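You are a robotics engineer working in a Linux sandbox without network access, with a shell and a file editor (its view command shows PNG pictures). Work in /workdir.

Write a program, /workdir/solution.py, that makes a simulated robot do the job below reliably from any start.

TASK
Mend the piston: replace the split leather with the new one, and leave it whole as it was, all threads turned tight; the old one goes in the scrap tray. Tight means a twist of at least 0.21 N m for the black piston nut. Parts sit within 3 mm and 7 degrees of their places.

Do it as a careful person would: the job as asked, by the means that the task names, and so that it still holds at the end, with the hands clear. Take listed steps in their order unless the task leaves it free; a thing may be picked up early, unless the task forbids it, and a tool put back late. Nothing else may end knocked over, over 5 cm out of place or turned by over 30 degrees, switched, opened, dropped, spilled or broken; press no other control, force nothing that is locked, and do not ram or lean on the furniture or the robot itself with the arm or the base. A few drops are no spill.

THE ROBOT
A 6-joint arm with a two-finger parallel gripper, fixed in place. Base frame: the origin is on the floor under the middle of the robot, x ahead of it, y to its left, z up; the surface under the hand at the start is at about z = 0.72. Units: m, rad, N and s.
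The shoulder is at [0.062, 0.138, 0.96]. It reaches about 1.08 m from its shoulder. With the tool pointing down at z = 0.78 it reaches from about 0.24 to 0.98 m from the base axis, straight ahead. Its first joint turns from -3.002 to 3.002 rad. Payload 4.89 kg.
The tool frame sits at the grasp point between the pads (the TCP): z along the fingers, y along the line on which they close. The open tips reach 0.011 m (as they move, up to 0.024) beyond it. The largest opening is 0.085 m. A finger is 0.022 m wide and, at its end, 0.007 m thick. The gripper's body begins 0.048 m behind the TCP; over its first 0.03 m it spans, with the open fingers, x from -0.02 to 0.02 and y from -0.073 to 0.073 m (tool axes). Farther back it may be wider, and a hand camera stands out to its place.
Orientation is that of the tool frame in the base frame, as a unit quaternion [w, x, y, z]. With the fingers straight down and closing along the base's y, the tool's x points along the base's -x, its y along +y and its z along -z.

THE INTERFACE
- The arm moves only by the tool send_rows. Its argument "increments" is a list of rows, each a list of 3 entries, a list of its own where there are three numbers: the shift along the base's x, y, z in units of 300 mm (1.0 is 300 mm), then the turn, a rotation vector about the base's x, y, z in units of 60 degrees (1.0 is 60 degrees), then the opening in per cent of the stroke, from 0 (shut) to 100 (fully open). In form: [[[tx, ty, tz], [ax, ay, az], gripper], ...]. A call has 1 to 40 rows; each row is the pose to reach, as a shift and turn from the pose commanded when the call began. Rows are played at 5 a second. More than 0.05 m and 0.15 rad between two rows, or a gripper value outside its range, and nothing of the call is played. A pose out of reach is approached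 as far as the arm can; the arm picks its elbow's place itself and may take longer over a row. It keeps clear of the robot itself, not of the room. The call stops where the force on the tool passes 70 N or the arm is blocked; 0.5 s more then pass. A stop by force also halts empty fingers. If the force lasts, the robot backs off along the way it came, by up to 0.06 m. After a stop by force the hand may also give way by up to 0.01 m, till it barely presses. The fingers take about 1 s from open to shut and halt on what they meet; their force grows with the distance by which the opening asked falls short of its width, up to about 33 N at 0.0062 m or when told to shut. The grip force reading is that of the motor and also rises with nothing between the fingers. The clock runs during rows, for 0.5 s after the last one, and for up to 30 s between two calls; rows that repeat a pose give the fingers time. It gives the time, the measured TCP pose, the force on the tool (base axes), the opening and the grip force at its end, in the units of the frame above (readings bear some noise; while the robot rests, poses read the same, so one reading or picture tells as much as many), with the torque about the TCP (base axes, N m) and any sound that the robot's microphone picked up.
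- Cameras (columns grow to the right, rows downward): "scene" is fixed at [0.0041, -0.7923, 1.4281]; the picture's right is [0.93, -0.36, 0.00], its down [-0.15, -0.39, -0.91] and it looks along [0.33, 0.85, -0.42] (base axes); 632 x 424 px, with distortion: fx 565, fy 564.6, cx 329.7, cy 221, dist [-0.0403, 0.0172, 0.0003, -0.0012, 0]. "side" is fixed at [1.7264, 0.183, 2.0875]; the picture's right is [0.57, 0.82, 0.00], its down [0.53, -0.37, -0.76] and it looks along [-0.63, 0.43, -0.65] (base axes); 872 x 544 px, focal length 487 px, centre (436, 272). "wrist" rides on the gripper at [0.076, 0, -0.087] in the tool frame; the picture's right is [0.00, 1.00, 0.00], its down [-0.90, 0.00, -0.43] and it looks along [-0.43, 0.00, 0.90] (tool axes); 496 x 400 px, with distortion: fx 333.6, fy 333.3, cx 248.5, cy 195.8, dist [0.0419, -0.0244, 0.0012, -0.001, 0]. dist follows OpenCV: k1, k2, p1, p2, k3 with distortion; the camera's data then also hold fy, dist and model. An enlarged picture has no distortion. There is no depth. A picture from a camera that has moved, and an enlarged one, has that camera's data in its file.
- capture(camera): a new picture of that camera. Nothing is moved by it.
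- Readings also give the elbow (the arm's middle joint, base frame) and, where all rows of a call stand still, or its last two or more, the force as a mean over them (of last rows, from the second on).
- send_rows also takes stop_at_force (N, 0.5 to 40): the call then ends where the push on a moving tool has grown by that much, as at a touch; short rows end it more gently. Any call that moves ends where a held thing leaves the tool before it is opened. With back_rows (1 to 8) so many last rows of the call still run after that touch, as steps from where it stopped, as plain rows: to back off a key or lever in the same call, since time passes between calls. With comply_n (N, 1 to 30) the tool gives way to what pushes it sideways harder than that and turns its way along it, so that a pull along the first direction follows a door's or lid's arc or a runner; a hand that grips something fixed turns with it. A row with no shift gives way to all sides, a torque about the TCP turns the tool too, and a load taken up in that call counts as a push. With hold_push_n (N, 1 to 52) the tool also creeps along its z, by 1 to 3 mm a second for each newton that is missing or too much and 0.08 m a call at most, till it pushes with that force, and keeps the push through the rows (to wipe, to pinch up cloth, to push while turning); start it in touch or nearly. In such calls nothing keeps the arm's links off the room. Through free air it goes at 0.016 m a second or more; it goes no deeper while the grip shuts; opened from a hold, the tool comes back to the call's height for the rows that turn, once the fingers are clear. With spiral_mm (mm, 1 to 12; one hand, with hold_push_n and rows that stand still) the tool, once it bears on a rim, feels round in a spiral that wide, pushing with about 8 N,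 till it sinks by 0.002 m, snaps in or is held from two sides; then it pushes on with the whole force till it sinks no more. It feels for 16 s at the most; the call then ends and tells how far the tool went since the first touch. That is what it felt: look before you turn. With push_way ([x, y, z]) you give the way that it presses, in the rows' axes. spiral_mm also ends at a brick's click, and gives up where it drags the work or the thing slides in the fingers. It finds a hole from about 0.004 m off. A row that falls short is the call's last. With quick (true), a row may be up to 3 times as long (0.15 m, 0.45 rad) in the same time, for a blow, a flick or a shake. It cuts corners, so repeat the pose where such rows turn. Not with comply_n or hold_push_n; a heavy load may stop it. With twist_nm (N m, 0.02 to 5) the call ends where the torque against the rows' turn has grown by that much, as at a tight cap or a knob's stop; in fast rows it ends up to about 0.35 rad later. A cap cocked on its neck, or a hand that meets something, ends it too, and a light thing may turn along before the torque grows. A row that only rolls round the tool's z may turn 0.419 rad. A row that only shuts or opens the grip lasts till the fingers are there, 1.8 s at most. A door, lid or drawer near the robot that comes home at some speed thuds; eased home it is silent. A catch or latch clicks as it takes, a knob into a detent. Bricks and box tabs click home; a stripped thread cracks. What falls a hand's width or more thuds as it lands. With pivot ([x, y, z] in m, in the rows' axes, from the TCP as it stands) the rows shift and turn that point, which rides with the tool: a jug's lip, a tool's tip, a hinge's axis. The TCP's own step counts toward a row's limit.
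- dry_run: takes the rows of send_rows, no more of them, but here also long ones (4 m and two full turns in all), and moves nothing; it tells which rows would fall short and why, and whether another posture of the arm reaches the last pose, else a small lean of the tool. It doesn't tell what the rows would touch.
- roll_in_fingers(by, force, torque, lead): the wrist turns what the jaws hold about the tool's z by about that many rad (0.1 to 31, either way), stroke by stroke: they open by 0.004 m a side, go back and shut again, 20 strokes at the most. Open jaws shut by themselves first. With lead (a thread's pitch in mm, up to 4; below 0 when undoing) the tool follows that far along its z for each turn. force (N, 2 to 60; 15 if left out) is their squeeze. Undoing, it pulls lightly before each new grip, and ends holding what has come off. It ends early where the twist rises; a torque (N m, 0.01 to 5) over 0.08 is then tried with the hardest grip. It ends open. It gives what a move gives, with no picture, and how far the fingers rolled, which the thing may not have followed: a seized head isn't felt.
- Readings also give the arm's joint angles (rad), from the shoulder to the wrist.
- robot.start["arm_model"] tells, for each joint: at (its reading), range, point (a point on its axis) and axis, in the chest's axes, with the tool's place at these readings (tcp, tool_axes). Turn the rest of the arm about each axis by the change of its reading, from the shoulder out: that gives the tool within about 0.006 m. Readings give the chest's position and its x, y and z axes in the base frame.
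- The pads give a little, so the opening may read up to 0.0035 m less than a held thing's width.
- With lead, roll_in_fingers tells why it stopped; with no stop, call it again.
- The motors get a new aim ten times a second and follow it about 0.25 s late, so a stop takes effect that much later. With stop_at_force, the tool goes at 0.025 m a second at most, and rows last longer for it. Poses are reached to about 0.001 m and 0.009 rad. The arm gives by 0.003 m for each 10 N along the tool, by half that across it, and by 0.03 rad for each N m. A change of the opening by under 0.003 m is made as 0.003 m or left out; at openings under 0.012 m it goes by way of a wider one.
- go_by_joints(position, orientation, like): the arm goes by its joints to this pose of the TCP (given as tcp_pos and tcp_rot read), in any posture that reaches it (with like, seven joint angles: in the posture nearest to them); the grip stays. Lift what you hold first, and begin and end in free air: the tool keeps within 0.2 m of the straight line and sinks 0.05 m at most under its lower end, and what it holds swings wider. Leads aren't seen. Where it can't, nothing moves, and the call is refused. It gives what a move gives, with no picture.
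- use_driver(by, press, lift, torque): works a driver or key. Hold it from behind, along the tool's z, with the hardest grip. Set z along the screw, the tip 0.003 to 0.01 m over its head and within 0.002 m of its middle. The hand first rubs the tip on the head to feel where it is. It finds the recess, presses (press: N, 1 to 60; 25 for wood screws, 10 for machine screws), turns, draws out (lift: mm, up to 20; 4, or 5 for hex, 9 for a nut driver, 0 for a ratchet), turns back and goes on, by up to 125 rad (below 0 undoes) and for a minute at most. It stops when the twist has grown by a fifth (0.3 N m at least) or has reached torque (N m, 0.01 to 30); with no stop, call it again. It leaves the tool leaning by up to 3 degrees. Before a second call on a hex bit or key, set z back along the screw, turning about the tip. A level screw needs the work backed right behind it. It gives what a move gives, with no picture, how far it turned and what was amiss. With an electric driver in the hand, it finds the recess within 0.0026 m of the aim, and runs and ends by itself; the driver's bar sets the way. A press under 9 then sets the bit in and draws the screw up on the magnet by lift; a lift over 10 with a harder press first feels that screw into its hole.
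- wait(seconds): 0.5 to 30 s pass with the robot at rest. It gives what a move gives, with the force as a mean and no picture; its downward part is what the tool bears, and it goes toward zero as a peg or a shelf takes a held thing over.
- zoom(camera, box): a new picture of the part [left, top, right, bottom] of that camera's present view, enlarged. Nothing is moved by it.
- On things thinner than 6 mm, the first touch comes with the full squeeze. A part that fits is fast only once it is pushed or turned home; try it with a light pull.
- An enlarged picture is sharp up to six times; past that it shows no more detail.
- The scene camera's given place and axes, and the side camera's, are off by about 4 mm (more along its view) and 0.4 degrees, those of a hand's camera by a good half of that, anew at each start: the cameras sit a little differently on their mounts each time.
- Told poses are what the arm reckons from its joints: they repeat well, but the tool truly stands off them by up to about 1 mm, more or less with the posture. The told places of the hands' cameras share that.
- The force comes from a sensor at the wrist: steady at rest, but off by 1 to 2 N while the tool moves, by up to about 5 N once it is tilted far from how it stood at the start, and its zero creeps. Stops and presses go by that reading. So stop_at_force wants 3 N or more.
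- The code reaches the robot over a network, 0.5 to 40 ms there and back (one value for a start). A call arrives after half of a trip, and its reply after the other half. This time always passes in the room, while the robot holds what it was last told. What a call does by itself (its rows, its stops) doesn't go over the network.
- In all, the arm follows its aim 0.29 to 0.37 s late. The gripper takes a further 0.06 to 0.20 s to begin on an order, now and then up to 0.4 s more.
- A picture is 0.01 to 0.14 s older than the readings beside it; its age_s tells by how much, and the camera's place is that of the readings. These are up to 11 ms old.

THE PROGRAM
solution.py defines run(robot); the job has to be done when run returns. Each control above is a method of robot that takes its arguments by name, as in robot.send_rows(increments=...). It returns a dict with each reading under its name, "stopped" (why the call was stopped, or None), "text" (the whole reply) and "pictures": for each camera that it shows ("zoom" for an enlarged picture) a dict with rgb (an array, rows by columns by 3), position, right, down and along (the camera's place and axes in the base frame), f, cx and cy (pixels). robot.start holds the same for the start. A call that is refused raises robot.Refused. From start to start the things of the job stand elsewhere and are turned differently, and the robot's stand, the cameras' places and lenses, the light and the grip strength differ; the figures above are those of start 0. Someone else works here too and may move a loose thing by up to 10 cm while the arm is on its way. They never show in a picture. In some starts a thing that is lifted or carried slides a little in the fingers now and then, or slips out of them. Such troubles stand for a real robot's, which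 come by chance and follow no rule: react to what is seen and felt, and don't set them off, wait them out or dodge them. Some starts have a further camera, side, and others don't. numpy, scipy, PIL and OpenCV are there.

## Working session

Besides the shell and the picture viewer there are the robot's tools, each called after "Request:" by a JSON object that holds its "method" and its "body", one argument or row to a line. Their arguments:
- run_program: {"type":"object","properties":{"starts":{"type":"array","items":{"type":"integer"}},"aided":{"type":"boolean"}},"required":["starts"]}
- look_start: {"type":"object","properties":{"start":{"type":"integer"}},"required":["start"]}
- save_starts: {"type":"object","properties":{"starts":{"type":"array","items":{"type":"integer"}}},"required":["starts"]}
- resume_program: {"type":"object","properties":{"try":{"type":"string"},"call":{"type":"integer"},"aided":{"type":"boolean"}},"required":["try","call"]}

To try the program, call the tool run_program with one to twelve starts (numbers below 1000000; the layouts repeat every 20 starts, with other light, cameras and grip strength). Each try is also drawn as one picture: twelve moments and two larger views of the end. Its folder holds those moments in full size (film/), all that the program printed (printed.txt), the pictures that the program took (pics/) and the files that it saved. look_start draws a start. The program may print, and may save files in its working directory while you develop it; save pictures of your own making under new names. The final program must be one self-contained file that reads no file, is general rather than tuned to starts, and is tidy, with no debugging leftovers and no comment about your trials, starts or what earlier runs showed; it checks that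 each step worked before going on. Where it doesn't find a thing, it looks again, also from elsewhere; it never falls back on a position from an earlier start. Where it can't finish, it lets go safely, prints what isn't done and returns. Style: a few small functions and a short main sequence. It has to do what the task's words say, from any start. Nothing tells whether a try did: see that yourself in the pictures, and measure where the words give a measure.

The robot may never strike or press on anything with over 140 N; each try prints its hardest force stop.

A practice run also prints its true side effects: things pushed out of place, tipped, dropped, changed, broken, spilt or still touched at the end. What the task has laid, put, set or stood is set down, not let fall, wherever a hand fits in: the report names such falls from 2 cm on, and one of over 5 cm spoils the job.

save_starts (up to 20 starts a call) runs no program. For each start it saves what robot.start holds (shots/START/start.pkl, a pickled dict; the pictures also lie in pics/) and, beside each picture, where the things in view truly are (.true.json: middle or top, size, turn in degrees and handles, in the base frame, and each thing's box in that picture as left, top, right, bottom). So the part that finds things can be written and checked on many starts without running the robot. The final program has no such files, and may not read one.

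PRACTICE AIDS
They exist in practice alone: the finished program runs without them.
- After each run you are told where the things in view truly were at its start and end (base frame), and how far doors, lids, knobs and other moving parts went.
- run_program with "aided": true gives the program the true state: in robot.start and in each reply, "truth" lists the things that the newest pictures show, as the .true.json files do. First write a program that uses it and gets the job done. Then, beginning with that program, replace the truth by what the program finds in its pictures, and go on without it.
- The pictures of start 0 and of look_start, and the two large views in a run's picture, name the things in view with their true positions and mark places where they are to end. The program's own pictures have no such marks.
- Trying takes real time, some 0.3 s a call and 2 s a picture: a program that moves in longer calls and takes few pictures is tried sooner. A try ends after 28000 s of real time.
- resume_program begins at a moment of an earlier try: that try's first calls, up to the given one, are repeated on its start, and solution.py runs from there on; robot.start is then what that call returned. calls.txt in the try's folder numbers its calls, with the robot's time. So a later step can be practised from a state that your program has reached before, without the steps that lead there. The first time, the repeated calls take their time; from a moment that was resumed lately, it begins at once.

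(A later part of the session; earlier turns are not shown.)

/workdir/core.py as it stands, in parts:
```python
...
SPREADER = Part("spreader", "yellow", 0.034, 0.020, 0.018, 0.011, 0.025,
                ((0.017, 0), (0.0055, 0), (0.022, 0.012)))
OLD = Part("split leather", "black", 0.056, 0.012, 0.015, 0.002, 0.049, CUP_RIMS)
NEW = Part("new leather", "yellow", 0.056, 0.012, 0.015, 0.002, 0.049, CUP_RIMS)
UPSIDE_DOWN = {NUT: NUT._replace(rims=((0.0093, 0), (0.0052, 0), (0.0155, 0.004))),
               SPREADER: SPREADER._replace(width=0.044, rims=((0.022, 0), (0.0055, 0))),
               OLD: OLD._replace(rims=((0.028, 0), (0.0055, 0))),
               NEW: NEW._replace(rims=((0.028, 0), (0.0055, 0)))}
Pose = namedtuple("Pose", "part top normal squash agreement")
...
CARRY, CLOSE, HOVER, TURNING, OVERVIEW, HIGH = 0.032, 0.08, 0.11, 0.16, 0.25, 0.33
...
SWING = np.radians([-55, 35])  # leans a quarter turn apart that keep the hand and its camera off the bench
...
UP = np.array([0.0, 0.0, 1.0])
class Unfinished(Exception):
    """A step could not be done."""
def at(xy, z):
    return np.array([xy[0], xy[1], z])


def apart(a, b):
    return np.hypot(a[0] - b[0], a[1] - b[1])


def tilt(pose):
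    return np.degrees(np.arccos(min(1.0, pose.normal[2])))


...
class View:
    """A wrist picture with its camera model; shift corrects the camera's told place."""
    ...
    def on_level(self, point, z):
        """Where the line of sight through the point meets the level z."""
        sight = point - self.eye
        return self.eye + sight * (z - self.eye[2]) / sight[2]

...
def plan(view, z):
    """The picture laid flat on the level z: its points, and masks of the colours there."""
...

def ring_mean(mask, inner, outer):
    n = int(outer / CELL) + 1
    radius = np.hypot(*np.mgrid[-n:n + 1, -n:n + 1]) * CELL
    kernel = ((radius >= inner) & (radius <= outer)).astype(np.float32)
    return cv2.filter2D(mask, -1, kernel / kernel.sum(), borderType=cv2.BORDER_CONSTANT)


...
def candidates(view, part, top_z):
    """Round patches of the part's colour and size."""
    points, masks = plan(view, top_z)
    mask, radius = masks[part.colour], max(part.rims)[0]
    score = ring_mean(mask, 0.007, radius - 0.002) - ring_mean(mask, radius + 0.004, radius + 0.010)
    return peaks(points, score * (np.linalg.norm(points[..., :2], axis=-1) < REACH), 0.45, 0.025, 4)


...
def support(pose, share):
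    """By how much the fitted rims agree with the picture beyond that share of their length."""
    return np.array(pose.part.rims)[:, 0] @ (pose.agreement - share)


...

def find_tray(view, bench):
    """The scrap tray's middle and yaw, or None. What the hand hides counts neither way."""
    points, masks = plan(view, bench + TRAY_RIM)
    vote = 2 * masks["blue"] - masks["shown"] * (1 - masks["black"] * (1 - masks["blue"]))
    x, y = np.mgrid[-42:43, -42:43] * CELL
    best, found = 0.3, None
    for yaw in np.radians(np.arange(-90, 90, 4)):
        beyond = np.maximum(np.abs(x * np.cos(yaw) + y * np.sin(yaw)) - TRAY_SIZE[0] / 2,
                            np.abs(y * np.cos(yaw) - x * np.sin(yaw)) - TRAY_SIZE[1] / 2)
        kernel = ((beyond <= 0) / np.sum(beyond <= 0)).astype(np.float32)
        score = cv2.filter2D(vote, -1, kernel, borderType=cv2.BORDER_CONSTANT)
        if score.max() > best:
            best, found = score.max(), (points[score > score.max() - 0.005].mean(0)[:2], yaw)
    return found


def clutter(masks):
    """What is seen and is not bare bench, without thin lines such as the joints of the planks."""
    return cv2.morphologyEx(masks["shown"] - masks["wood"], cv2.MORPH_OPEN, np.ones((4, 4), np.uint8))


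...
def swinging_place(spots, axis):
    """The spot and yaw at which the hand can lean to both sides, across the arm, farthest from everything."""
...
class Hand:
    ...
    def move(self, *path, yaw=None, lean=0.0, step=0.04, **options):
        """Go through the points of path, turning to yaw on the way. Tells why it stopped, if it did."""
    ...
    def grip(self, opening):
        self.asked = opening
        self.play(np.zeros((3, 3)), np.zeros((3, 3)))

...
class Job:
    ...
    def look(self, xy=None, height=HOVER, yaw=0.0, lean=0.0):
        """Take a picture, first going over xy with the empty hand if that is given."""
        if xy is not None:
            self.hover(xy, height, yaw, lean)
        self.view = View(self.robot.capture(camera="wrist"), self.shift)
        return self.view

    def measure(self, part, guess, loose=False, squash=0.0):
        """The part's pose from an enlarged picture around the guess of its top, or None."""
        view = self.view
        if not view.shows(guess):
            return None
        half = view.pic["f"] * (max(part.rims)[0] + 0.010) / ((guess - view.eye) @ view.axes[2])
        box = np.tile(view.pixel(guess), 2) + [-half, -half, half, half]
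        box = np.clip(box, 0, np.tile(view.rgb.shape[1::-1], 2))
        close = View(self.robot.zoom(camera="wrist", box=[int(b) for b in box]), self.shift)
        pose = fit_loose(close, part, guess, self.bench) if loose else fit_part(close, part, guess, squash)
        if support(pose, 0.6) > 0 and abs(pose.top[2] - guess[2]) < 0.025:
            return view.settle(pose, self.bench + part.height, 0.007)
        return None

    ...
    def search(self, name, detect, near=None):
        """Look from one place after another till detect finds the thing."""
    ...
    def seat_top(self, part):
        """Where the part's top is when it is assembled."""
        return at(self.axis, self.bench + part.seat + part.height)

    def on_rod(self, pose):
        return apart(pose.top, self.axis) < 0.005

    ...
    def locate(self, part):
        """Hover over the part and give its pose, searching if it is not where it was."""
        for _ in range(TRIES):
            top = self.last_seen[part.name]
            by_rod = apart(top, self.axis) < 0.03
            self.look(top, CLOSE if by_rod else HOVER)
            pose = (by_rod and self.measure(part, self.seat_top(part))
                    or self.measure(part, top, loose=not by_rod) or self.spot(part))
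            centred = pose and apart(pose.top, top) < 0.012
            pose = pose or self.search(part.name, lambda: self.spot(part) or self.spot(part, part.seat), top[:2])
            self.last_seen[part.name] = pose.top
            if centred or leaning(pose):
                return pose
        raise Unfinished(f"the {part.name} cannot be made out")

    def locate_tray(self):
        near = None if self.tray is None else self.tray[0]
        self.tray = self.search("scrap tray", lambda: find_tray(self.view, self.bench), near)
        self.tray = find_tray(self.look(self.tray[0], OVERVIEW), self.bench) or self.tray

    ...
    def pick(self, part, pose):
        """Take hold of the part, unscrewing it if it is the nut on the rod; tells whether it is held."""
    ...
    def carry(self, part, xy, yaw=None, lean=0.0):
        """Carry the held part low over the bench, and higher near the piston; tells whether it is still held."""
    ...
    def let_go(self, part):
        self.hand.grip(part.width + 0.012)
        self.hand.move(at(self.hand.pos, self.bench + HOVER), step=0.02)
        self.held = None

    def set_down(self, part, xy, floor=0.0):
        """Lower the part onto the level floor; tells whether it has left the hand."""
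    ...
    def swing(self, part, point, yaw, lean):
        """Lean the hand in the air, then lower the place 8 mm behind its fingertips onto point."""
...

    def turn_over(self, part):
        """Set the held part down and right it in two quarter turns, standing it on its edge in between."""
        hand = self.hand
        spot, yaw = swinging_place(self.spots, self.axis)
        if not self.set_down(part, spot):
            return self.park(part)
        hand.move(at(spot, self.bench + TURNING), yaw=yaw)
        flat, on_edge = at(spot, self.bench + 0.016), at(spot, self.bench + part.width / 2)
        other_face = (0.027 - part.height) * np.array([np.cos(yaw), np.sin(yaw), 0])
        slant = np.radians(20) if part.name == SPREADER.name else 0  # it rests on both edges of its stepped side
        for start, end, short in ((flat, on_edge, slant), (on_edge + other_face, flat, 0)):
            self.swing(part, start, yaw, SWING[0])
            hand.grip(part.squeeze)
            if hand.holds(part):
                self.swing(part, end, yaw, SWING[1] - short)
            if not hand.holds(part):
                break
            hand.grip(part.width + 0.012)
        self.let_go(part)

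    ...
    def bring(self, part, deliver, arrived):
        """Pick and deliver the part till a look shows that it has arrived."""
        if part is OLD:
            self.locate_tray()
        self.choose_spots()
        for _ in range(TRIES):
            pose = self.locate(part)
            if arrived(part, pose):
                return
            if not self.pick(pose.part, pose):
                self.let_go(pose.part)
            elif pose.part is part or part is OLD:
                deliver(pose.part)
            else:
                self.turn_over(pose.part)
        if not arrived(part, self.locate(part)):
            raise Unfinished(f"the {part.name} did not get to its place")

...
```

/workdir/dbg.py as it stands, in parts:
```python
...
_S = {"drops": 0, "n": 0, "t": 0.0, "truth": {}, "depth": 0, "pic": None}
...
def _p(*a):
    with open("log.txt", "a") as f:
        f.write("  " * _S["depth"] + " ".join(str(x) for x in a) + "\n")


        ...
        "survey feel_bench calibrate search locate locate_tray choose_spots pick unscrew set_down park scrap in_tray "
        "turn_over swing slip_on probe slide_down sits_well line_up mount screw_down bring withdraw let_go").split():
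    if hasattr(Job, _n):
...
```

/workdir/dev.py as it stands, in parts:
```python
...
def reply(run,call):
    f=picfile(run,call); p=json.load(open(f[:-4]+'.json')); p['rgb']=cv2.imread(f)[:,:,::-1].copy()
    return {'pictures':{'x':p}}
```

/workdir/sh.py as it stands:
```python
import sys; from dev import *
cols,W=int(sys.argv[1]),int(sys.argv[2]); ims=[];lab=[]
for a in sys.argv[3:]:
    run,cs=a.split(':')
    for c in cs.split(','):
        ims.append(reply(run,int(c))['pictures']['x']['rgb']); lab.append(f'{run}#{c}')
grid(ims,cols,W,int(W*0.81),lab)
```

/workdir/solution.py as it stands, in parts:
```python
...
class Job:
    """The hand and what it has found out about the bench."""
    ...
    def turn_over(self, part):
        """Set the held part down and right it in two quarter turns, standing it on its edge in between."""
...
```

```bash
cd /workdir && cat mk.sh && sed -n 120,220p dbg.py && cat dig.py && python - <<'E'
s=open('core.py').read()
s=s.replace('''               OLD: OLD._replace(rims=((0.028, 0), (0.0055, 0))),
               NEW: NEW._replace(rims=((0.028, 0), (0.0055, 0)))}''','''               **{cup: cup._replace(rims=((0.028, 0.003), (0.025, 0), (0.0055, 0))) for cup in (OLD, NEW)}}''')
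s=s.replace('''        if support(pose, 0.6) > 0 and abs(pose.top[2] - guess[2]) < 0.025:
''','''        if support(pose, 0.6) > 0 and abs(pose.top[2] - guess[2]) < 0.025 and not self.is_body(pose):
''')
s=s.replace('''    def on_rod(self, pose):
''','''    def is_body(self, pose):
        """The piston's brass body looks much like a leather, but lies lower on the rod than any part can."""
        return (self.axis is not None and apart(pose.top, self.axis) < 0.015
                and pose.top[2] < self.seat_top(pose.part)[2] - 0.009)

    def on_rod(self, pose):
''')
open('core.py','w').write(s)
E
```

```text
#!/bin/bash
cd /workdir && cat core.py dbg.py | sed -e "s/^CHAOS = 0.0/CHAOS = ${1:-0.0}/" -e "s/^LEAN = 0.0/LEAN = ${2:-0.0}/" > solution.py && python -c "import solution" && echo built
    return _carry(self, part, xy, *a, **k)


Job.carry = _carry2
_fit, _loose = fit_part, fit_loose


def fit_loose(view, part, guess, bench):
    _S["quiet"] = True
    pose = _loose(view, part, guess, bench)
    _S["quiet"] = False
    return _report(pose.part, guess, pose)


def fit_part(view, part, guess, *a, **k):
    pose = _fit(view, part, guess, *a, **k)
    return pose if _S.get("quiet") else _report(part, guess, pose)


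def _report(part, guess, pose):
    agree = np.average(pose.agreement, weights=np.array(part.rims)[:, 0])
    t = _S["truth"].get(_NAMES[part.name])
    err = ""
    if t:
        err = f"err(mm)={np.round((pose.top - part.height / 2 * pose.normal - t['centre']) * 1e3, 1)} truetilt={t['tilt']}"
    _p(f"{'flipfit' if part in UPSIDE_DOWN.values() else 'fit'} {part.name} guess={guess} top={pose.top} n={np.round(np.degrees(pose.normal[:2]), 1)} agree={agree:.2f} sq={pose.squash:.3f} {err} {np.round(pose.agreement, 1)}")
    return pose


_run = run


def run(robot):
    _S["rng"] = np.random.default_rng(int(robot.start["pictures"]["wrist"]["rgb"].sum()))
    _run(_Robot(robot))
    print("END t", _S["t"], "calls", _S["n"], "cpu", round(_time.process_time(), 1))
import sys,re,glob,numpy as np
vec=lambda l,k:np.array([float(x) for x in l.split(k+'=[')[1].split(']')[0].split()])
for d in sorted(glob.glob(f'runs/{sys.argv[1]}_start*')):
    L=open(d+'/log.txt').read().split('\n'); out=[]; c=0; ctx=[]; hold=[]; ins=0; srch=0
    for i,l in enumerate(L):
        m=re.search(r'#(\d+) ',l)
        if m: c=int(m.group(1))
        s=l.strip()
        if s.startswith('>'):
            dep=(len(l)-len(s))//2; ctx=ctx[:dep]+[s[1:30].split('Pose')[0].split('[')[0].strip()]
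            if s.startswith('>search') and 'detect' in s: out.append(f'#{c} {s[:40]}')
        for key in ('leant','left the tool','blocked','out of reach','crack','thud','sound','heard'):
            if key in l: out.append(f'#{c} {ctx[-1]}: '+re.sub(r'lean=.*?Mz=\S+','',s)[len(str(c))+2:230]); break
        if s.startswith('<') and s.endswith('False') and not s.startswith('<in_tray'): out.append(f'#{c} {s} {ctx[0]}')
        if s.startswith('fit') and ctx and len(ctx)>1:
            a=float(re.search(r'agree=([\d.]+)',s).group(1)); dv=(vec(s,'top')-vec(s,'guess'))*1e3
            if ctx[-1].startswith('sits_well'):
                n=vec(s,'n')
                if np.abs(dv).max()>1.6 or np.abs(n).max()>1.6 or a<0.68: out.append(f'#{c} HOLD {ctx[-1][10:]} d={dv.round(1)} n={n} {s[s.index("agree"):]}')
                hold.append(ctx[-1][10:13])
            elif ctx[-1].startswith(('locate','line_up')) and 'zoom' in L[i-1] and 'capture' in L[i-2] and (a<0.68 or np.hypot(*dv[:2])>8): out.append(f'#{c} {ctx[-1]} d={dv.round(0)} {s[s.index("agree"):]}')
    print('==',d[5:],'holds',''.join(h[0] for h in hold),open(d+'/printed.txt').read().strip().replace('\n',' | ').replace('The piston is mended and the split leather is in the scrap tray.','OK'))
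    for o in out[:int(sys.argv[2]) if len(sys.argv)>2 else 10]: print('   ',o)
```

```bash
cd /workdir && python - <<'E'
s=open('dbg.py').read()
s=s.replace('LEAN = 0.0\n','LEAN = 0.0\nFLIP = 0.0\n')
s=s.replace('''_fit, _loose = fit_part''','''_bring = Job.bring


def _bring2(self, part, deliver, arrived):
    todo = [FLIP and part.name not in _S.setdefault("flipped", set()) and _S["rng"].random() < (1 if "leather" in part.name else FLIP)]

    def deliver2(p):
        if todo[0]:
            todo[0] = False
            _S["flipped"].add(part.name)
            _p("FLIP: the held thing left the tool (flip test)")
            return self.turn_over(p)
        return deliver(p)
    deliver2.__name__ = deliver.__name__
    return _bring(self, part, deliver2, arrived)


Job.bring = _bring2
_fit, _loose = fit_part''')
open('dbg.py','w').write(s)
s=open('mk.sh').read()
s=s.replace(' > solution.py',' -e "s/^FLIP = 0.0/FLIP = ${3:-0.0}/" > solution.py')
open('mk.sh','w').write(s)
E
./mk.sh 0.0 0.0 0.15
```

```text
built
```

Request:
{"method": "run_program", "body": {
  "starts": [156,0,1,2,3,4],
  "aided": true
}}

```text
start 156: the program ran to its end; ended at 890 s after 362 calls; force stops 0; side effects: none; picture: runs/036_start156/film.png
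truly, at the start (base frame, m): new leather middle [0.73, 0.006, 0.726], turned 98.0 degrees; brass spreader middle [0.73, 0.22, 0.748], turned -90.0 degrees; red valve disc middle [0.73, 0.22, 0.763], turned -90.0 degrees; black piston nut middle [0.73, 0.22, 0.775], turned -90.0 degrees; split leather middle [0.73, 0.22, 0.741], turned -90.0 degrees; scrap top [0.548, -0.153, 0.724], turned -117.0 degrees; scrap tray middle [0.548, -0.153, 0.731], turned -117.0 degrees; bee house leaflet middle [0.801, -0.33, 0.853], turned 90.0 degrees
truly, at the end (base frame, m): new leather middle [0.73, 0.22, 0.741], turned 112.0 degrees; brass spreader middle [0.731, 0.22, 0.748], turned -91.0 degrees; red valve disc middle [0.731, 0.22, 0.763], turned -111.0 degrees; black piston nut middle [0.73, 0.22, 0.775], turned -6.0 degrees; split leather middle [0.546, -0.153, 0.73], turned 86.0 degrees; scrap top [0.548, -0.153, 0.724], turned -117.0 degrees; scrap tray middle [0.548, -0.153, 0.731], turned -117.0 degrees; bee house leaflet middle [0.801, -0.33, 0.853], turned 90.0 degrees
The piston is mended and the split leather is in the scrap tray.
END t 890.1 calls 362 cpu 5.7

start 0: the program ran to its end; ended at 901 s after 364 calls; force stops 0; side effects: none; picture: runs/036_start0/film.png
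truly, at the start (base frame, m): new leather middle [0.612, 0.242, 0.726], turned 106.0 degrees; brass spreader middle [0.78, 0.37, 0.748], turned -90.0 degrees; red valve disc middle [0.78, 0.37, 0.763], turned -90.0 degrees; black piston nut middle [0.78, 0.37, 0.775], turned -90.0 degrees; split leather middle [0.78, 0.37, 0.741], turned -90.0 degrees; scrap top [0.609, 0.011, 0.724], turned -94.0 degrees; scrap tray middle [0.609, 0.011, 0.731], turned -94.0 degrees
truly, at the end (base frame, m): new leather middle [0.78, 0.37, 0.741], turned 110.0 degrees; brass spreader middle [0.78, 0.37, 0.748], turned -80.0 degrees; red valve disc middle [0.78, 0.37, 0.763], turned -40.0 degrees; black piston nut middle [0.78, 0.37, 0.775], turned 12.0 degrees; split leather middle [0.607, 0.011, 0.73], turned 119.0 degrees; scrap top [0.609, 0.011, 0.724], turned -94.0 degrees; scrap tray middle [0.609, 0.011, 0.731], turned -94.0 degrees; bee house leaflet middle [0.851, -0.18, 0.853], turned 90.0 degrees
The piston is mended and the split leather is in the scrap tray.
END t 901.2 calls 364 cpu 10.0

start 1: the program ran to its end; ended at 610 s after 340 calls; force stops 0; side effects: none; picture: runs/036_start1/film.png
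truly, at the start (base frame, m): new leather middle [0.738, 0.199, 0.726], turned 83.0 degrees; brass spreader middle [0.68, 0.32, 0.748], turned -90.0 degrees; red valve disc middle [0.68, 0.32, 0.763], turned -90.0 degrees; black piston nut middle [0.68, 0.32, 0.775], turned -90.0 degrees; split leather middle [0.68, 0.32, 0.741], turned -90.0 degrees; scrap top [0.472, 0.039, 0.724], turned -88.0 degrees; scrap tray middle [0.472, 0.039, 0.731], turned -88.0 degrees
truly, at the end (base frame, m): new leather middle [0.738, 0.199, 0.726], turned 83.0 degrees; brass spreader middle [0.484, 0.294, 0.738], turned -165.0 degrees; red valve disc middle [0.552, 0.24, 0.725], turned -90.0 degrees; black piston nut middle [0.561, 0.321, 0.727], turned 19.0 degrees; split leather middle [0.679, 0.32, 0.741], turned -90.0 degrees; scrap top [0.472, 0.039, 0.724], turned -88.0 degrees; pump piston leaflet middle [0.989, 0.33, 0.853], turned -90.0 degrees; short wall middle [0.965, 0.016, 0.771], turned 180.0 degrees; wire guard middle [0.965, -0.012, 0.771], turned 180.0 degrees; short wall middle [0.965, -0.04, 0.771], turned 180.0 degrees; long wall middle [0.965, -0.068, 0.771], turned 180.0 degrees
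Stopped: the spreader did not get to its place. Not done: park the spreader, scrap the split leather, mount the new leather, mount the spreader, mount the valve disc, mount the piston nut.
END t 610.0 calls 340 cpu 105.0

start 2: the program ran to its end; ended at 1002 s after 426 calls; force stops 0; side effects: none; picture: runs/036_start2/film.png
truly, at the start (base frame, m): new leather middle [0.857, 0.261, 0.726], turned 11.0 degrees; brass spreader middle [0.78, 0.42, 0.748], turned -90.0 degrees; red valve disc middle [0.78, 0.42, 0.763], turned -90.0 degrees; black piston nut middle [0.78, 0.42, 0.775], turned -90.0 degrees; split leather middle [0.78, 0.42, 0.741], turned -90.0 degrees; scrap top [0.644, 0.074, 0.724], turned -64.0 degrees; scrap tray middle [0.644, 0.074, 0.731], turned -64.0 degrees; bee house leaflet middle [0.851, -0.13, 0.853], turned 90.0 degrees
truly, at the end (base frame, m): new leather middle [0.781, 0.42, 0.741], turned 4.0 degrees; brass spreader middle [0.78, 0.419, 0.748], turned -90.0 degrees; red valve disc middle [0.78, 0.42, 0.763], turned 126.0 degrees; black piston nut middle [0.78, 0.42, 0.775], turned 25.0 degrees; split leather middle [0.645, 0.075, 0.73], turned 145.0 degrees; scrap top [0.644, 0.074, 0.724], turned -64.0 degrees; scrap tray middle [0.644, 0.074, 0.731], turned -64.0 degrees; bee house leaflet middle [0.851, -0.13, 0.853], turned 90.0 degrees
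The piston is mended and the split leather is in the scrap tray.
END t 1002.2 calls 426 cpu 8.6

start 3: the program ran to its end; ended at 1102 s after 468 calls; force stops 0; side effects: none; picture: runs/036_start3/film.png
truly, at the start (base frame, m): new leather middle [0.709, 0.223, 0.726], turned 157.0 degrees; brass spreader middle [0.68, 0.37, 0.748], turned -90.0 degrees; red valve disc middle [0.68, 0.37, 0.763], turned -90.0 degrees; black piston nut middle [0.68, 0.37, 0.775], turned -90.0 degrees; split leather middle [0.68, 0.37, 0.741], turned -90.0 degrees; scrap top [0.537, 0.107, 0.724], turned -111.0 degrees; scrap tray middle [0.537, 0.107, 0.731], turned -111.0 degrees
truly, at the end (base frame, m): new leather middle [0.681, 0.37, 0.741], turned -165.0 degrees; brass spreader middle [0.681, 0.37, 0.748], turned -97.0 degrees; red valve disc middle [0.681, 0.37, 0.763], turned 128.0 degrees; black piston nut middle [0.68, 0.37, 0.775], turned 11.0 degrees; split leather middle [0.536, 0.108, 0.73], turned 143.0 degrees; scrap top [0.537, 0.107, 0.724], turned -111.0 degrees; scrap tray middle [0.537, 0.107, 0.731], turned -111.0 degrees; bee house leaflet middle [0.751, -0.18, 0.853], turned 90.0 degrees
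The piston is mended and the split leather is in the scrap tray.
END t 1101.5 calls 468 cpu 9.3

start 4: the program ran to its end; ended at 501 s after 235 calls; force stops 0; side effects: none; picture: runs/036_start4/film.png
truly, at the start (base frame, m): new leather middle [0.789, 0.253, 0.726], turned 129.0 degrees; brass spreader middle [0.68, 0.27, 0.748], turned -90.0 degrees; red valve disc middle [0.68, 0.27, 0.763], turned -90.0 degrees; black piston nut middle [0.68, 0.27, 0.775], turned -90.0 degrees; split leather middle [0.68, 0.27, 0.741], turned -90.0 degrees; scrap top [0.708, 0.042, 0.724], turned -123.0 degrees; bee house leaflet middle [0.751, -0.28, 0.853], turned 90.0 degrees; scrap tray middle [0.708, 0.042, 0.731], turned -123.0 degrees
truly, at the end (base frame, m): new leather middle [0.789, 0.253, 0.726], turned 129.0 degrees; brass spreader middle [0.501, 0.339, 0.738], turned -167.0 degrees; red valve disc middle [0.485, 0.255, 0.725], turned 120.0 degrees; black piston nut middle [0.561, 0.27, 0.727], turned 1.0 degrees; split leather middle [0.68, 0.27, 0.741], turned -90.0 degrees; scrap top [0.708, 0.042, 0.724], turned -123.0 degrees; bee house leaflet middle [0.751, -0.28, 0.853], turned 90.0 degrees; short wall middle [0.965, -0.146, 0.771], turned -180.0 degrees; long wall middle [0.965, -0.118, 0.771], turned -180.0 degrees; short wall middle [0.965, -0.09, 0.771], turned -180.0 degrees; bee house floor middle [0.979, -0.28, 0.783], turned 90.0 degrees; wire guard middle [0.965, -0.062, 0.771], turned -180.0 degrees; short wall middle [0.965, -0.034, 0.771], turned -180.0 degrees; scrap tray middle [0.708, 0.042, 0.731], turned -123.0 degrees
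Stopped: the spreader is nowhere to be seen. Not done: park the spreader, scrap the split leather, mount the new leather, mount the spreader, mount the valve disc, mount the piston nut.
END t 500.9 calls 235 cpu 59.3
```

```bash
cd /workdir && python dig.py 036 8 | cut -c1-220; for s in 156 0 2 3; do echo == $s; grep -E "^\s*(flipfit|fit) .*leather" runs/036_start$s/log.txt | grep -E "flipfit|truetilt=1[0-9][0-9]" | sed 's/guess=[^]]*]//' | cut -c1-190; done
```

```text
== 036_start0 holds nsvp OK | END t 901.2 calls 364 cpu 10.0
    #110 pick split leather:  the held thing left the tool (flip test)
    #173 line_up new leather:  the held thing left the tool (flip test)
    #236 locate new leather d=[-9. -6.  0.] agree=0.39 sq=0.000 err(mm)=[-11.3  19.7   0.2] truetilt=0 [0.4 0.4 0.4]
== 036_start1 holds  Stopped: the spreader did not get to its place. Not done: park the spreader, scrap the split leather, mount the new leather, mount the spreader, mount the valve disc, mount the piston nut. | END t 61
    #89 pick spreader: : the held thing left the tool (flip test)
    #117 locate spreader d=[ 2. -8. -0.] agree=0.34 sq=-0.000 err(mm)=[ 4.9  0.6 -7.5] truetilt=111 [0.2 0.1 0.5]
    #194 <pick False bring spreader park parked
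    #199 locate spreader d=[  2.   0. -10.] agree=0.37 sq=0.000 err(mm)=[245.1 -94.1  -4.4] truetilt=111 [0.3 0.3 0.4]
    #219 <pick False bring spreader park parked
    #229 <pick False bring spreader park parked
    #234 locate spreader d=[  5.   0. -15.] agree=0.39 sq=-0.000 err(mm)=[246.9 -94.3 -10. ] truetilt=111 [0.4 0.5 0.4]
    #256 <pick False bring spreader park parked
== 036_start156 holds nsvp OK | END t 890.1 calls 362 cpu 5.7
    #112 pick split leather:  the held thing left the tool (flip test)
    #172 line_up new leather:  the held thing left the tool (flip test)
== 036_start2 holds nssvp OK | END t 1002.2 calls 426 cpu 8.6
    #122 pick split leather:  the held thing left the tool (flip test)
    #184 line_up new leather:  the held thing left the tool (flip test)
    #248 locate new leather d=[-10.  -3.   1.] agree=0.24 sq=0.000 err(mm)=[-17.7  16.9   1.7] truetilt=0 [0.2 0.3 0.3]
    #296 <slide_down False bring spreader mount seated
    #322 line_up valve disc:  the held thing left the tool (flip test)
== 036_start3 holds nsvp OK | END t 1101.5 calls 468 cpu 9.3
    #89 pick spreader: : the held thing left the tool (flip test)
    #116 locate spreader d=[ 3. -9.  2.] agree=0.34 sq=0.000 err(mm)=[  3.7 -15.7 -11.9] truetilt=70 [0.3 0.3 0.3]
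    #171 pick split leather:  the held thing left the tool (flip test)
    #235 line_up new leather:  the held thing left the tool (flip test)
    #368 line_up valve disc:  the held thing left the tool (flip test)
== 036_start4 holds  Stopped: the spreader is nowhere to be seen. Not done: park the spreader, scrap the split leather, mount the new leather, mount the spreader, mount the valve disc, mount the piston nut. | END t 500.9
    #72 pick valve disc: : the held thing left the tool (flip test)
    #110 pick spreader:  the held thing left the tool (flip test)
    #137 locate spreader d=[-9. -4.  2.] agree=0.37 sq=-0.000 err(mm)=[-8.5  7.1 -5.6] truetilt=111 [0.5 0.3 0.3]
== 156
    flipfit split leather  top=[0.5308 0.2722 0.7324] n=[0.2 0.1] agree=0.93 sq=0.000 err(mm)=[ 0.8 -0.8 -4.6] truetilt=179 [0.9 0.9 1. ]
      flipfit split leather  top=[0.5307 0.2724 0.7325] n=[0.1 0.1] agree=0.91 sq=0.000 err(mm)=[ 0.7 -0.6 -4.5] truetilt=179 [0.9 0.9 1. ]
    flipfit split leather  top=[ 0.5467 -0.1534  0.7364] n=[0.1 0.3] agree=0.97 sq=0.000 err(mm)=[ 0.7 -0.5  0.4] truetilt=180 [0.9 1.  1. ]
    flipfit new leather  top=[0.5285 0.2769 0.7323] n=[0.  0.2] agree=0.98 sq=0.000 err(mm)=[ 0.5  1.9 -4.7] truetilt=176 [1. 1. 1.]
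      flipfit new leather  top=[0.5285 0.2772 0.7326] n=[0.1 0.2] agree=0.97 sq=0.000 err(mm)=[ 0.5  2.2 -4.4] truetilt=176 [1. 1. 1.]
    flipfit split leather  top=[ 0.5471 -0.1532  0.7362] n=[0.1 0.3] agree=0.96 sq=0.000 err(mm)=[ 1.  -0.3  0.2] truetilt=180 [0.9 1.  0.9]
== 0
    flipfit split leather  top=[0.5854 0.3424 0.7312] n=[0.2 0.1] agree=0.90 sq=0.000 err(mm)=[ 0.3 -0.6 -0.8] truetilt=180 [0.9 0.8 1. ]
      flipfit split leather  top=[0.5851 0.3425 0.7315] n=[0.3 0.1] agree=0.86 sq=0.000 err(mm)=[ 0.1 -0.5 -0.5] truetilt=180 [0.9 0.8 1. ]
    flipfit split leather  top=[0.6071 0.0106 0.7355] n=[0.4 0.1] agree=0.95 sq=0.000 err(mm)=[ 0.1 -0.4 -0.5] truetilt=180 [0.9 1.  0.9]
    flipfit new leather  top=[0.5842 0.3507 0.7315] n=[0.2 0.1] agree=0.97 sq=0.000 err(mm)=[ 0.2 -0.3 -0.5] truetilt=180 [1.  0.9 1. ]
      flipfit new leather  top=[0.5844 0.3508 0.7316] n=[0.2 0.2] agree=0.97 sq=0.000 err(mm)=[ 0.4 -0.2 -0.4] truetilt=180 [1.  0.9 1. ]
    flipfit split leather  top=[0.6074 0.0105 0.7354] n=[0.3 0.2] agree=0.95 sq=0.000 err(mm)=[ 0.3 -0.5 -0.6] truetilt=180 [0.9 1.  0.9]
== 2
    flipfit split leather  top=[0.5864 0.3984 0.7319] n=[ 0. -0.] agree=0.96 sq=0.000 err(mm)=[ 0.4  0.4 -0.1] truetilt=180 [0.9 1.  1. ]
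      flipfit split leather  top=[0.5864 0.3984 0.7316] n=[0. 0.] agree=0.95 sq=0.000 err(mm)=[ 0.4  0.4 -0.4] truetilt=180 [0.9 1.  1. ]
    flipfit split leather  top=[0.6457 0.0746 0.7356] n=[0.1 0.1] agree=0.97 sq=0.000 err(mm)=[ 0.7 -0.4 -0.4] truetilt=180 [0.9 1.  1. ]
    flipfit new leather  top=[0.5863 0.4018 0.7319] n=[ 0. -0.] agree=0.99 sq=0.000 err(mm)=[ 0.3 -0.2 -0.1] truetilt=180 [1. 1. 1.]
      flipfit new leather  top=[0.5863 0.4017 0.7318] n=[-0.  -0.1] agree=0.99 sq=0.000 err(mm)=[ 0.3 -0.3 -0.2] truetilt=180 [1. 1. 1.]
    flipfit split leather  top=[0.6455 0.0746 0.736 ] n=[ 0.1 -0.1] agree=0.95 sq=0.000 err(mm)=[ 0.5 -0.4 -0. ] truetilt=180 [0.9 1.  1. ]
== 3
    flipfit split leather  top=[0.4758 0.4232 0.7309] n=[ 0.3 -0.1] agree=0.95 sq=0.000 err(mm)=[-0.2 -0.8 -1.1] truetilt=180 [0.9 1.  1. ]
      flipfit split leather  top=[0.4759 0.423  0.731 ] n=[ 0.  -0.2] agree=0.96 sq=0.000 err(mm)=[-0.1 -1.  -1. ] truetilt=180 [0.9 1.  1. ]
    flipfit split leather  top=[0.5358 0.1079 0.7352] n=[0.3 0. ] agree=0.97 sq=0.000 err(mm)=[-0.2 -0.1 -0.8] truetilt=180 [1.  1.  0.9]
    flipfit new leather  top=[0.48   0.4278 0.731 ] n=[ 0.3 -0.1] agree=1.00 sq=0.000 err(mm)=[-0.  -0.2 -1. ] truetilt=180 [1. 1. 1.]
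      flipfit new leather  top=[0.4802 0.4277 0.7309] n=[ 0.  -0.2] agree=0.99 sq=0.000 err(mm)=[ 0.2 -0.3 -1.1] truetilt=180 [1. 1. 1.]
    flipfit split leather  top=[0.5359 0.1077 0.7351] n=[0.3 0.1] agree=0.97 sq=0.000 err(mm)=[-0.1 -0.4 -0.9] truetilt=180 [0.9 1.  0.9]
```

```bash
cd /workdir && cat > t14.py <<'E'
import glob,re,numpy as np
vec=lambda l,k:np.array([float(x) for x in l.split(k+'=[')[1].split(']')[0].split()])
H={'piston nut':.015,'valve disc':.01,'spreader':.02,'split leather':.012,'new leather':.012}
good=[];bad=[]
for f in sorted(glob.glob('runs/01[5-9]_*/log.txt')+glob.glob('runs/0[23]*_*/log.txt')):
    for l in open(f):
        s=l.strip()
        m=re.match(r'(flip)?fit (.*?) guess',s)
        if not m or 'err(mm)' not in s or m.group(2) not in H: continue
        a=float(re.search(r'agree=([\d.]+)',s).group(1))
        if a<0.6: continue
        e=vec(s,'err(mm)'); top=vec(s,'top'); low=(top[2]-0.72-H[m.group(2)])*1e3
        (good if np.hypot(*e[:2])<12 else bad).append((round(low,1),m.group(2),bool(m.group(1)),a,f[5:-8],e.round(0).tolist()))
print(len(good),sorted(good)[:8]); print(len(bad)); 
for b in sorted(bad)[:25]: print(b)
E
python t14.py; for r in 033_start16 033_start33 036_start1 036_start4; do echo $r $(grep -E "capture" runs/$r/calls.txt | tail -n 16 | awk '{print $1}' | tr '\n' ' '); done
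```

```text
2034 [(np.float64(-15.4), 'new leather', True, 0.65, '030_start35', [5.0, 1.0, -15.0]), (np.float64(-15.2), 'new leather', True, 0.66, '030_start38', [3.0, -0.0, -15.0]), (np.float64(-14.6), 'new leather', True, 0.68, '030_start39', [4.0, 1.0, -14.0]), (np.float64(-14.5), 'new leather', True, 0.61, '030_start38', [4.0, 0.0, -14.0]), (np.float64(-13.9), 'new leather', True, 0.65, '026_start29', [5.0, 1.0, -14.0]), (np.float64(-13.8), 'new leather', True, 0.67, '030_start35', [4.0, 0.0, -14.0]), (np.float64(-13.7), 'new leather', True, 0.61, '030_start35', [4.0, 1.0, -14.0]), (np.float64(-13.7), 'new leather', True, 0.68, '030_start38', [3.0, 0.0, -14.0])]
58
(np.float64(-18.2), 'split leather', True, 0.6, '030_start34', [3.0, -16.0, -32.0])
(np.float64(-14.4), 'new leather', True, 0.67, '027_start28', [92.0, 58.0, -14.0])
(np.float64(-10.7), 'spreader', True, 0.66, '030_start37', [90.0, 39.0, -29.0])
(np.float64(-9.5), 'spreader', True, 0.73, '030_start37', [94.0, 40.0, -28.0])
(np.float64(-1.0), 'spreader', True, 0.83, '036_start1', [251.0, -92.0, -9.0])
(np.float64(-0.9), 'spreader', True, 1.0, '036_start3', [11.0, -35.0, -15.0])
(np.float64(-0.8), 'spreader', True, 1.0, '036_start3', [11.0, -35.0, -15.0])
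(np.float64(-0.7), 'spreader', True, 0.83, '036_start1', [254.0, -94.0, -8.0])
(np.float64(-0.6), 'spreader', True, 1.0, '036_start3', [12.0, -35.0, -15.0])
(np.float64(0.0), 'spreader', True, 0.8, '036_start1', [252.0, -94.0, -8.0])
(np.float64(0.1), 'new leather', False, 0.98, '027_start28', [88.0, 58.0, 0.0])
(np.float64(0.1), 'spreader', True, 1.0, '027_start28', [1.0, 149.0, 0.0])
(np.float64(0.1), 'spreader', True, 1.0, '032_start11', [-32.0, 30.0, -31.0])
(np.float64(0.2), 'spreader', True, 0.9, '036_start1', [252.0, -94.0, -8.0])
(np.float64(0.2), 'spreader', True, 1.0, '027_start28', [2.0, 148.0, 0.0])
(np.float64(0.3), 'spreader', True, 0.98, '027_start28', [1.0, 149.0, 0.0])
(np.float64(0.3), 'spreader', True, 0.99, '027_start28', [2.0, 148.0, 0.0])
(np.float64(0.3), 'spreader', True, 1.0, '027_start28', [1.0, 149.0, 0.0])
(np.float64(0.3), 'spreader', True, 1.0, '027_start28', [1.0, 149.0, 0.0])
(np.float64(0.3), 'spreader', True, 1.0, '027_start28', [2.0, 148.0, 0.0])
(np.float64(0.3), 'spreader', True, 1.0, '027_start28', [2.0, 148.0, 0.0])
(np.float64(0.3), 'spreader', True, 1.0, '027_start28', [2.0, 149.0, 0.0])
(np.float64(0.3), 'spreader', True, 1.0, '032_start11', [-32.0, 30.0, -31.0])
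(np.float64(0.4), 'new leather', False, 0.99, '027_start28', [88.0, 57.0, 0.0])
(np.float64(0.4), 'spreader', True, 0.98, '027_start28', [1.0, 148.0, 0.0])
033_start16 88 99 103 107 109 111 113 117 121 123 127 131 133 137 139 141
033_start33 280 288 296 306 310 320 330 340 342 350 360 370 380 390 399 409
036_start1 253 260 264 271 275 285 288 291 298 302 312 315 318 325 329 338
036_start4 106 136 140 148 158 168 176 186 194 200 206 212 217 222 227 229
```

```bash
cd /workdir && python sh.py 4 330 033_start16:88,99,103 033_start33:280,288,296 036_start1:116,123,131 036_start4:136,140,148 2>&1 | tail -n 3; grep -nE "^\s*#(11[4-9]|12[0-9]|13[0-5]) capture" runs/036_start1/log.txt; grep -E "DROP" -A12 runs/033_start16/log.txt | grep -E "DROP|capture" | cut -c1-60 | tail -n 4;  grep -E "DROP" -A12 runs/033_start33/log.txt | grep -E "DROP|capture" | cut -c1-60 | tail -n 4
```

```text
187:    #116 capture 
194:      #120 capture 
212:      #130 capture 
      #94 send_rows4  t=314 p=[0.6578, 0.1785, 0.7786] yaw=-
    #99 capture 
        #261 send_rows5  t=538 p=[0.7308, 0.2708, 0.8039] ya
    #267 capture 
      #283 send_rows7  t=562 p=[0.7302, 0.2701, 0.8156] yaw=
    #288 capture 
```

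```bash
cd /workdir && python sh.py 4 330 033_start16:99,103,107 033_start33:288,296,306 036_start1:116,120,130 036_start4:136,140,148 2>&1 | tail -n 3
```

```text
(no output)
```

View /tmp/m.png

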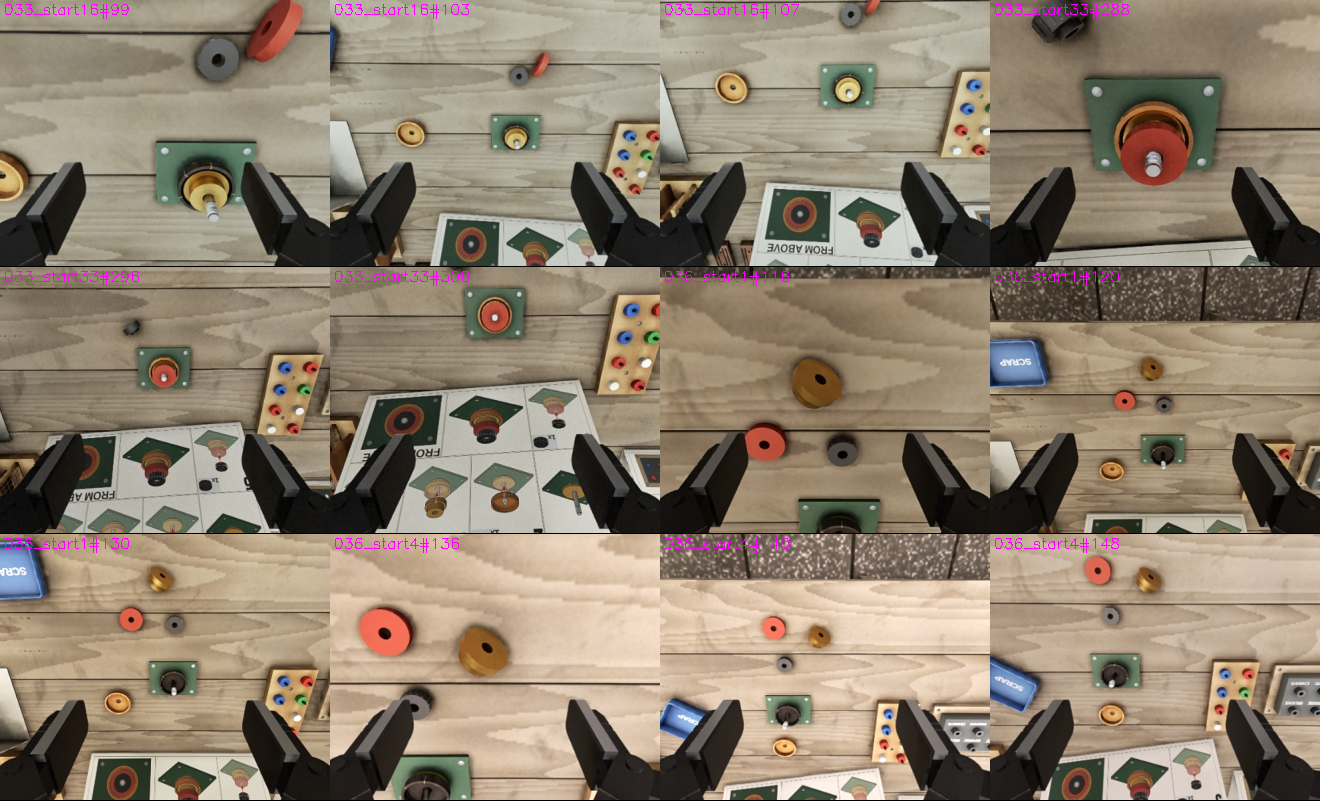

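```bash
cd /workdir && cp core.py core_v7.py && python - <<'E'
s=open('core.py').read()
def rep(a,b):
    global s
    assert s.count(a)==1,a
    s=s.replace(a,b)
rep('''ring_mean(mask, radius + 0.004, radius + 0.010)''','''ring_mean(mask, radius + 0.002, radius + 0.007)''')
rep('''def find_tray(view, bench):''','''def find_on_edge(view, part, bench, near):
    """The pose of the nearest patch with the colour and the outline of the part standing on its edge, or None."""
    part = max(part, UPSIDE_DOWN.get(part, part), key=lambda shape: shape.width)
    points, masks = plan(view, bench + part.width / 2)
    count, labels = cv2.connectedComponents(without_lines(masks[part.colour]).astype(np.uint8))
    poses = []
    for patch in (points[labels == label] for label in range(1, count)):
        spreads, ways = np.linalg.eigh(np.cov(patch[:, :2].T))
        (short, long), normal = 3.7 * np.sqrt(spreads), at(ways[:, 0], 0)
        if abs(long / part.width - 1) < 0.25 and short < 0.9 * long and apart(patch.mean(0), near) < 0.2:
            top = patch.mean(0) + part.height / 2 * normal - 0.005 * UP  # low, so that the pads span its middle
            poses.append(Pose(part, top, normal, 0.0, np.ones(len(part.rims))))
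    return min(poses, key=lambda pose: apart(pose.top, near), default=None)


def find_tray(view, bench):''')
rep('''def clutter(masks):
    """What is seen and is not bare bench, without thin lines such as the joints of the planks."""
    return cv2.morphologyEx(masks["shown"] - masks["wood"], cv2.MORPH_OPEN, np.ones((4, 4), np.uint8))
''','''def clutter(masks):
    """What is seen and is not bare bench."""
    return without_lines(masks["shown"] - masks["wood"])
''')
rep('''def ring_mean(mask, inner, outer):''','''def without_lines(mask):
    """The mask without thin lines, such as the joints of the planks."""
    return cv2.morphologyEx(mask, cv2.MORPH_OPEN, np.ones((4, 4), np.uint8))


def ring_mean(mask, inner, outer):''')
rep('''            pose = pose or self.search(part.name, lambda: self.spot(part) or self.spot(part, part.seat), top[:2])
''','''            pose = pose or self.search(part.name, lambda: self.spot(part) or self.measure(part, seat), top[:2])
''')
rep('''            top = self.last_seen[part.name]
            by_rod''','''            top, seat = self.last_seen[part.name], self.seat_top(part)
            by_rod''')
rep('''            pose = (by_rod and self.measure(part, self.seat_top(part))
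                    or self.measure(part, top, loose=not by_rod) or self.spot(part))
''','''            pose = by_rod and self.measure(part, seat) or self.measure(part, top, loose=not by_rod) or self.spot(part)
''')
rep('''    def locate_tray(self):''','''    def locate_on_edge(self, part):
        """The pose of a part that has fallen onto its edge, seen with the camera right over it."""
        near = self.last_seen[part.name]
        pose = self.search(part.name, lambda: find_on_edge(self.view, part, self.bench, near), near[:2])
        pose = find_on_edge(self.look(pose.top[:2] + [0.07, 0], TURNING), part, self.bench, pose.top)
        if not pose:
            raise Unfinished(f"the {part.name} cannot be made out")
        return pose

    def locate_tray(self):''')
rep('''    def turn_over(self, part):''','''    def lay_flat(self, part):
        """Tip the part, taken up on its edge, so far that it lies down when it is let go."""
        spot, yaw = swinging_place(self.spots, self.axis)
        if self.carry(part, spot):
            self.swing(part, at(spot, self.bench + 0.016), yaw, SWING[0])
        self.let_go(part)

    def turn_over(self, part):''')
rep('''            pose = self.locate(part)
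            if arrived(part, pose):
                return
            if not self.pick(pose.part, pose):
                self.let_go(pose.part)
''','''            try:
                pose = self.locate(part)
            except Unfinished:
                pose = self.locate_on_edge(part)
            if arrived(part, pose):
                return
            if not self.pick(pose.part, pose):
                self.let_go(pose.part)
            elif tilt(pose) > 70:
                self.lay_flat(pose.part)
''')
open('core.py','w').write(s)
E
cat > t15.py <<'E'
from dev import *
import core as C, re
vec=lambda l,k:np.array([float(x) for x in l.split(k+'=[')[1].split(']')[0].split()])
for run,part,calls,near in (('033_start16',C.DISC,(99,103,107),(0.6,0.25)),('033_start33',C.NUT,(288,296,306),(0.73,0.27)),('036_start1',C.SPREADER,(116,120,130),(0.49,0.3)),('036_start4',C.SPREADER,(136,140,148),(0.5,0.33))):
    for c in calls:
        v=C.View(reply(run,c),np.zeros(3)); p=C.find_on_edge(v,part,0.72,near)
        print(run,c,p and ((p.top-p.part.height/2*p.normal).round(3),round(np.degrees(np.arctan2(p.normal[1],p.normal[0]))%180)), [g.round(3)[:2].tolist() for g in C.candidates(v,part,0.72+part.height)])
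P={p.name:p for p in (C.NUT,C.DISC,C.SPREADER,C.OLD,C.NEW)}
def score(v,part,top,a,b):
    pts,m=C.plan(v,top[2]); mask,r=m[part.colour],max(part.rims)[0]
    s=C.ring_mean(mask,0.007,r-0.002)-C.ring_mean(mask,r+a,r+b)
    return s[np.linalg.norm(pts-top,axis=-1)<0.01].max(initial=-1)
R={}
for f in sorted(glob.glob('runs/03[0136]_*/log.txt')):
    run=f[5:-8]; L=open(f).read().split('\n'); cap=None; ctx=[]
    for l in L:
        s=l.strip(); m=re.match(r'#(\d+) capture',s)
        if m: cap=int(m.group(1))
        if s.startswith('>'): dep=(len(l)-len(s))//2; ctx=ctx[:dep]+[s[1:8]]
        m=re.match(r'(flip)?fit (.*?) guess',s)
        if m and cap and 'err(mm)' in s and float(re.search(r'agree=([\d.]+)',s).group(1))>0.8 and np.abs(vec(s,'err(mm)')).max()<6:
            top=vec(s,'top'); part=P[m.group(2)]
            if top[2]>0.75 and not(part is C.NUT and ctx[0].startswith('survey')): continue
            if part.name.endswith('leather') and top[2]>0.74: continue
            v=C.View(reply(run,cap),np.zeros(3))
            if v.eye[2]<0.95 and np.random.rand()<0.8: continue
            R.setdefault((part.name,v.eye[2]>0.95),[]).append((score(v,part,top,.004,.010),score(v,part,top,.002,.007),
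               *( [score(v,C.SPREADER,v.on_level(top,0.74),a,b) for a,b in ((.004,.010),(.002,.007))] if part is C.NEW else [0,0])))
            cap=None
for k,r in sorted(R.items()):
    r=np.array(r); print(k,len(r),'old min',np.sort(r[:,0])[:3].round(2),'new min',np.sort(r[:,1])[:3].round(2),'as spreader max',r[:,2:].max(0).round(2))
E
python t15.py
```

```text
033_start16 99 (array([0.589, 0.259, 0.736]), 59) [[0.588, 0.262]]
033_start16 103 (array([0.589, 0.259, 0.736]), 65) [[0.588, 0.259]]
033_start16 107 None []
033_start33 288 (array([0.654, 0.216, 0.731]), 21) [[0.652, 0.215], [0.866, 0.131], [0.778, 0.349]]
033_start33 296 (array([0.655, 0.218, 0.731]), 32) [[0.878, -0.072], [0.65, 0.214], [0.886, 0.076]]
033_start33 306 None [[0.934, 0.084]]
036_start1 116 None [[0.482, 0.296]]
036_start1 120 (array([0.483, 0.298, 0.737]), 123) [[0.481, 0.295], [0.715, 0.207], [0.657, 0.583]]
036_start1 130 (array([0.484, 0.298, 0.737]), 145) [[0.483, 0.296], [0.879, -0.064], [0.719, 0.206]]
036_start4 136 None [[0.498, 0.338]]
036_start4 140 None [[0.497, 0.338], [0.761, 0.254], [0.749, 0.51]]
036_start4 148 (array([0.502, 0.339, 0.737]), 143) [[0.499, 0.337], [0.879, -0.021], [0.769, 0.251], [0.715, 0.539]]
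('new leather', np.False_) 24 old min [0.8  0.82 0.84] new min [0.74 0.77 0.79] as spreader max [0.96 0.7 ]
('new leather', np.True_) 28 old min [0.94 0.94 0.95] new min [0.79 0.82 0.84] as spreader max [0.71 0.54]
('piston nut', np.False_) 19 old min [0.49 0.5  0.52] new min [0.32 0.36 0.38] as spreader max [0. 0.]
('piston nut', np.True_) 32 old min [0.99 0.99 1.  ] new min [1. 1. 1.] as spreader max [0. 0.]
('split leather', np.False_) 16 old min [0.91 0.94 0.97] new min [0.76 0.84 0.92] as spreader max [0. 0.]
('spreader', np.False_) 18 old min [0.99 0.99 1.  ] new min [0.92 0.96 0.98] as spreader max [0. 0.]
('valve disc', np.False_) 19 old min [0.96 0.97 0.98] new min [0.88 0.89 0.96] as spreader max [0. 0.]
```

```bash
cd /workdir && python - <<'E'
s=open('core.py').read()
def rep(a,b):
    global s
    assert s.count(a)==1,a
    s=s.replace(a,b)
rep('''ring_mean(mask, radius + 0.002, radius + 0.007)''','''ring_mean(mask, radius + 0.004, radius + 0.010)''')
rep('''    def is_body(self, pose):
        """The piston's brass body looks much like a leather, but lies lower on the rod than any part can."""
        return''','''    def mistaken(self, pose):
        """The new leather can pass for an upturned spreader, and the piston's brass body for the leather."""
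        if pose.part is UPSIDE_DOWN[SPREADER]:
            return apart(pose.top, self.last_seen[NEW.name]) < 0.02
        return''')
rep('not self.is_body(pose)','not self.mistaken(pose)')
open('core.py','w').write(s)

s=open('dbg.py').read()
rep('FLIP = 0.0\n','FLIP = 0.0\nEDGE = 0.0\n')
rep('''    todo = [FLIP and''','''    edge = [EDGE and part.name not in _S.setdefault("edged", set()) and _S["rng"].random() < EDGE]
    todo = [FLIP and''')
rep('''    def deliver2(p):
''','''    def deliver2(p):
        if edge[0]:
            edge[0] = False
            _S["edged"].add(part.name)
            _p("EDGE: the held thing left the tool (edge test)")
            hand = self.hand
            spot, yaw = swinging_place(self.spots, self.axis)
            self.set_down(p, spot)
            hand.move(at(spot, self.bench + TURNING), yaw=yaw)
            self.swing(p, at(spot, self.bench + 0.016), yaw, SWING[0])
            hand.grip(p.squeeze)
            self.swing(p, at(spot, self.bench + p.width / 2), yaw + _S["rng"].uniform(-1.0, 0.3), SWING[1])
            return self.let_go(p)
''')
rep('"turn_over swing','"locate_on_edge lay_flat turn_over swing')
open('dbg.py','w').write(s)
s=open('mk.sh').read()
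s=s.replace(' > solution.py',' -e "s/^EDGE = 0.0/EDGE = ${4:-0.0}/" > solution.py')
open('mk.sh','w').write(s)
E
./mk.sh 0.0 0.0 0.0 0.4
```

```text
built
```

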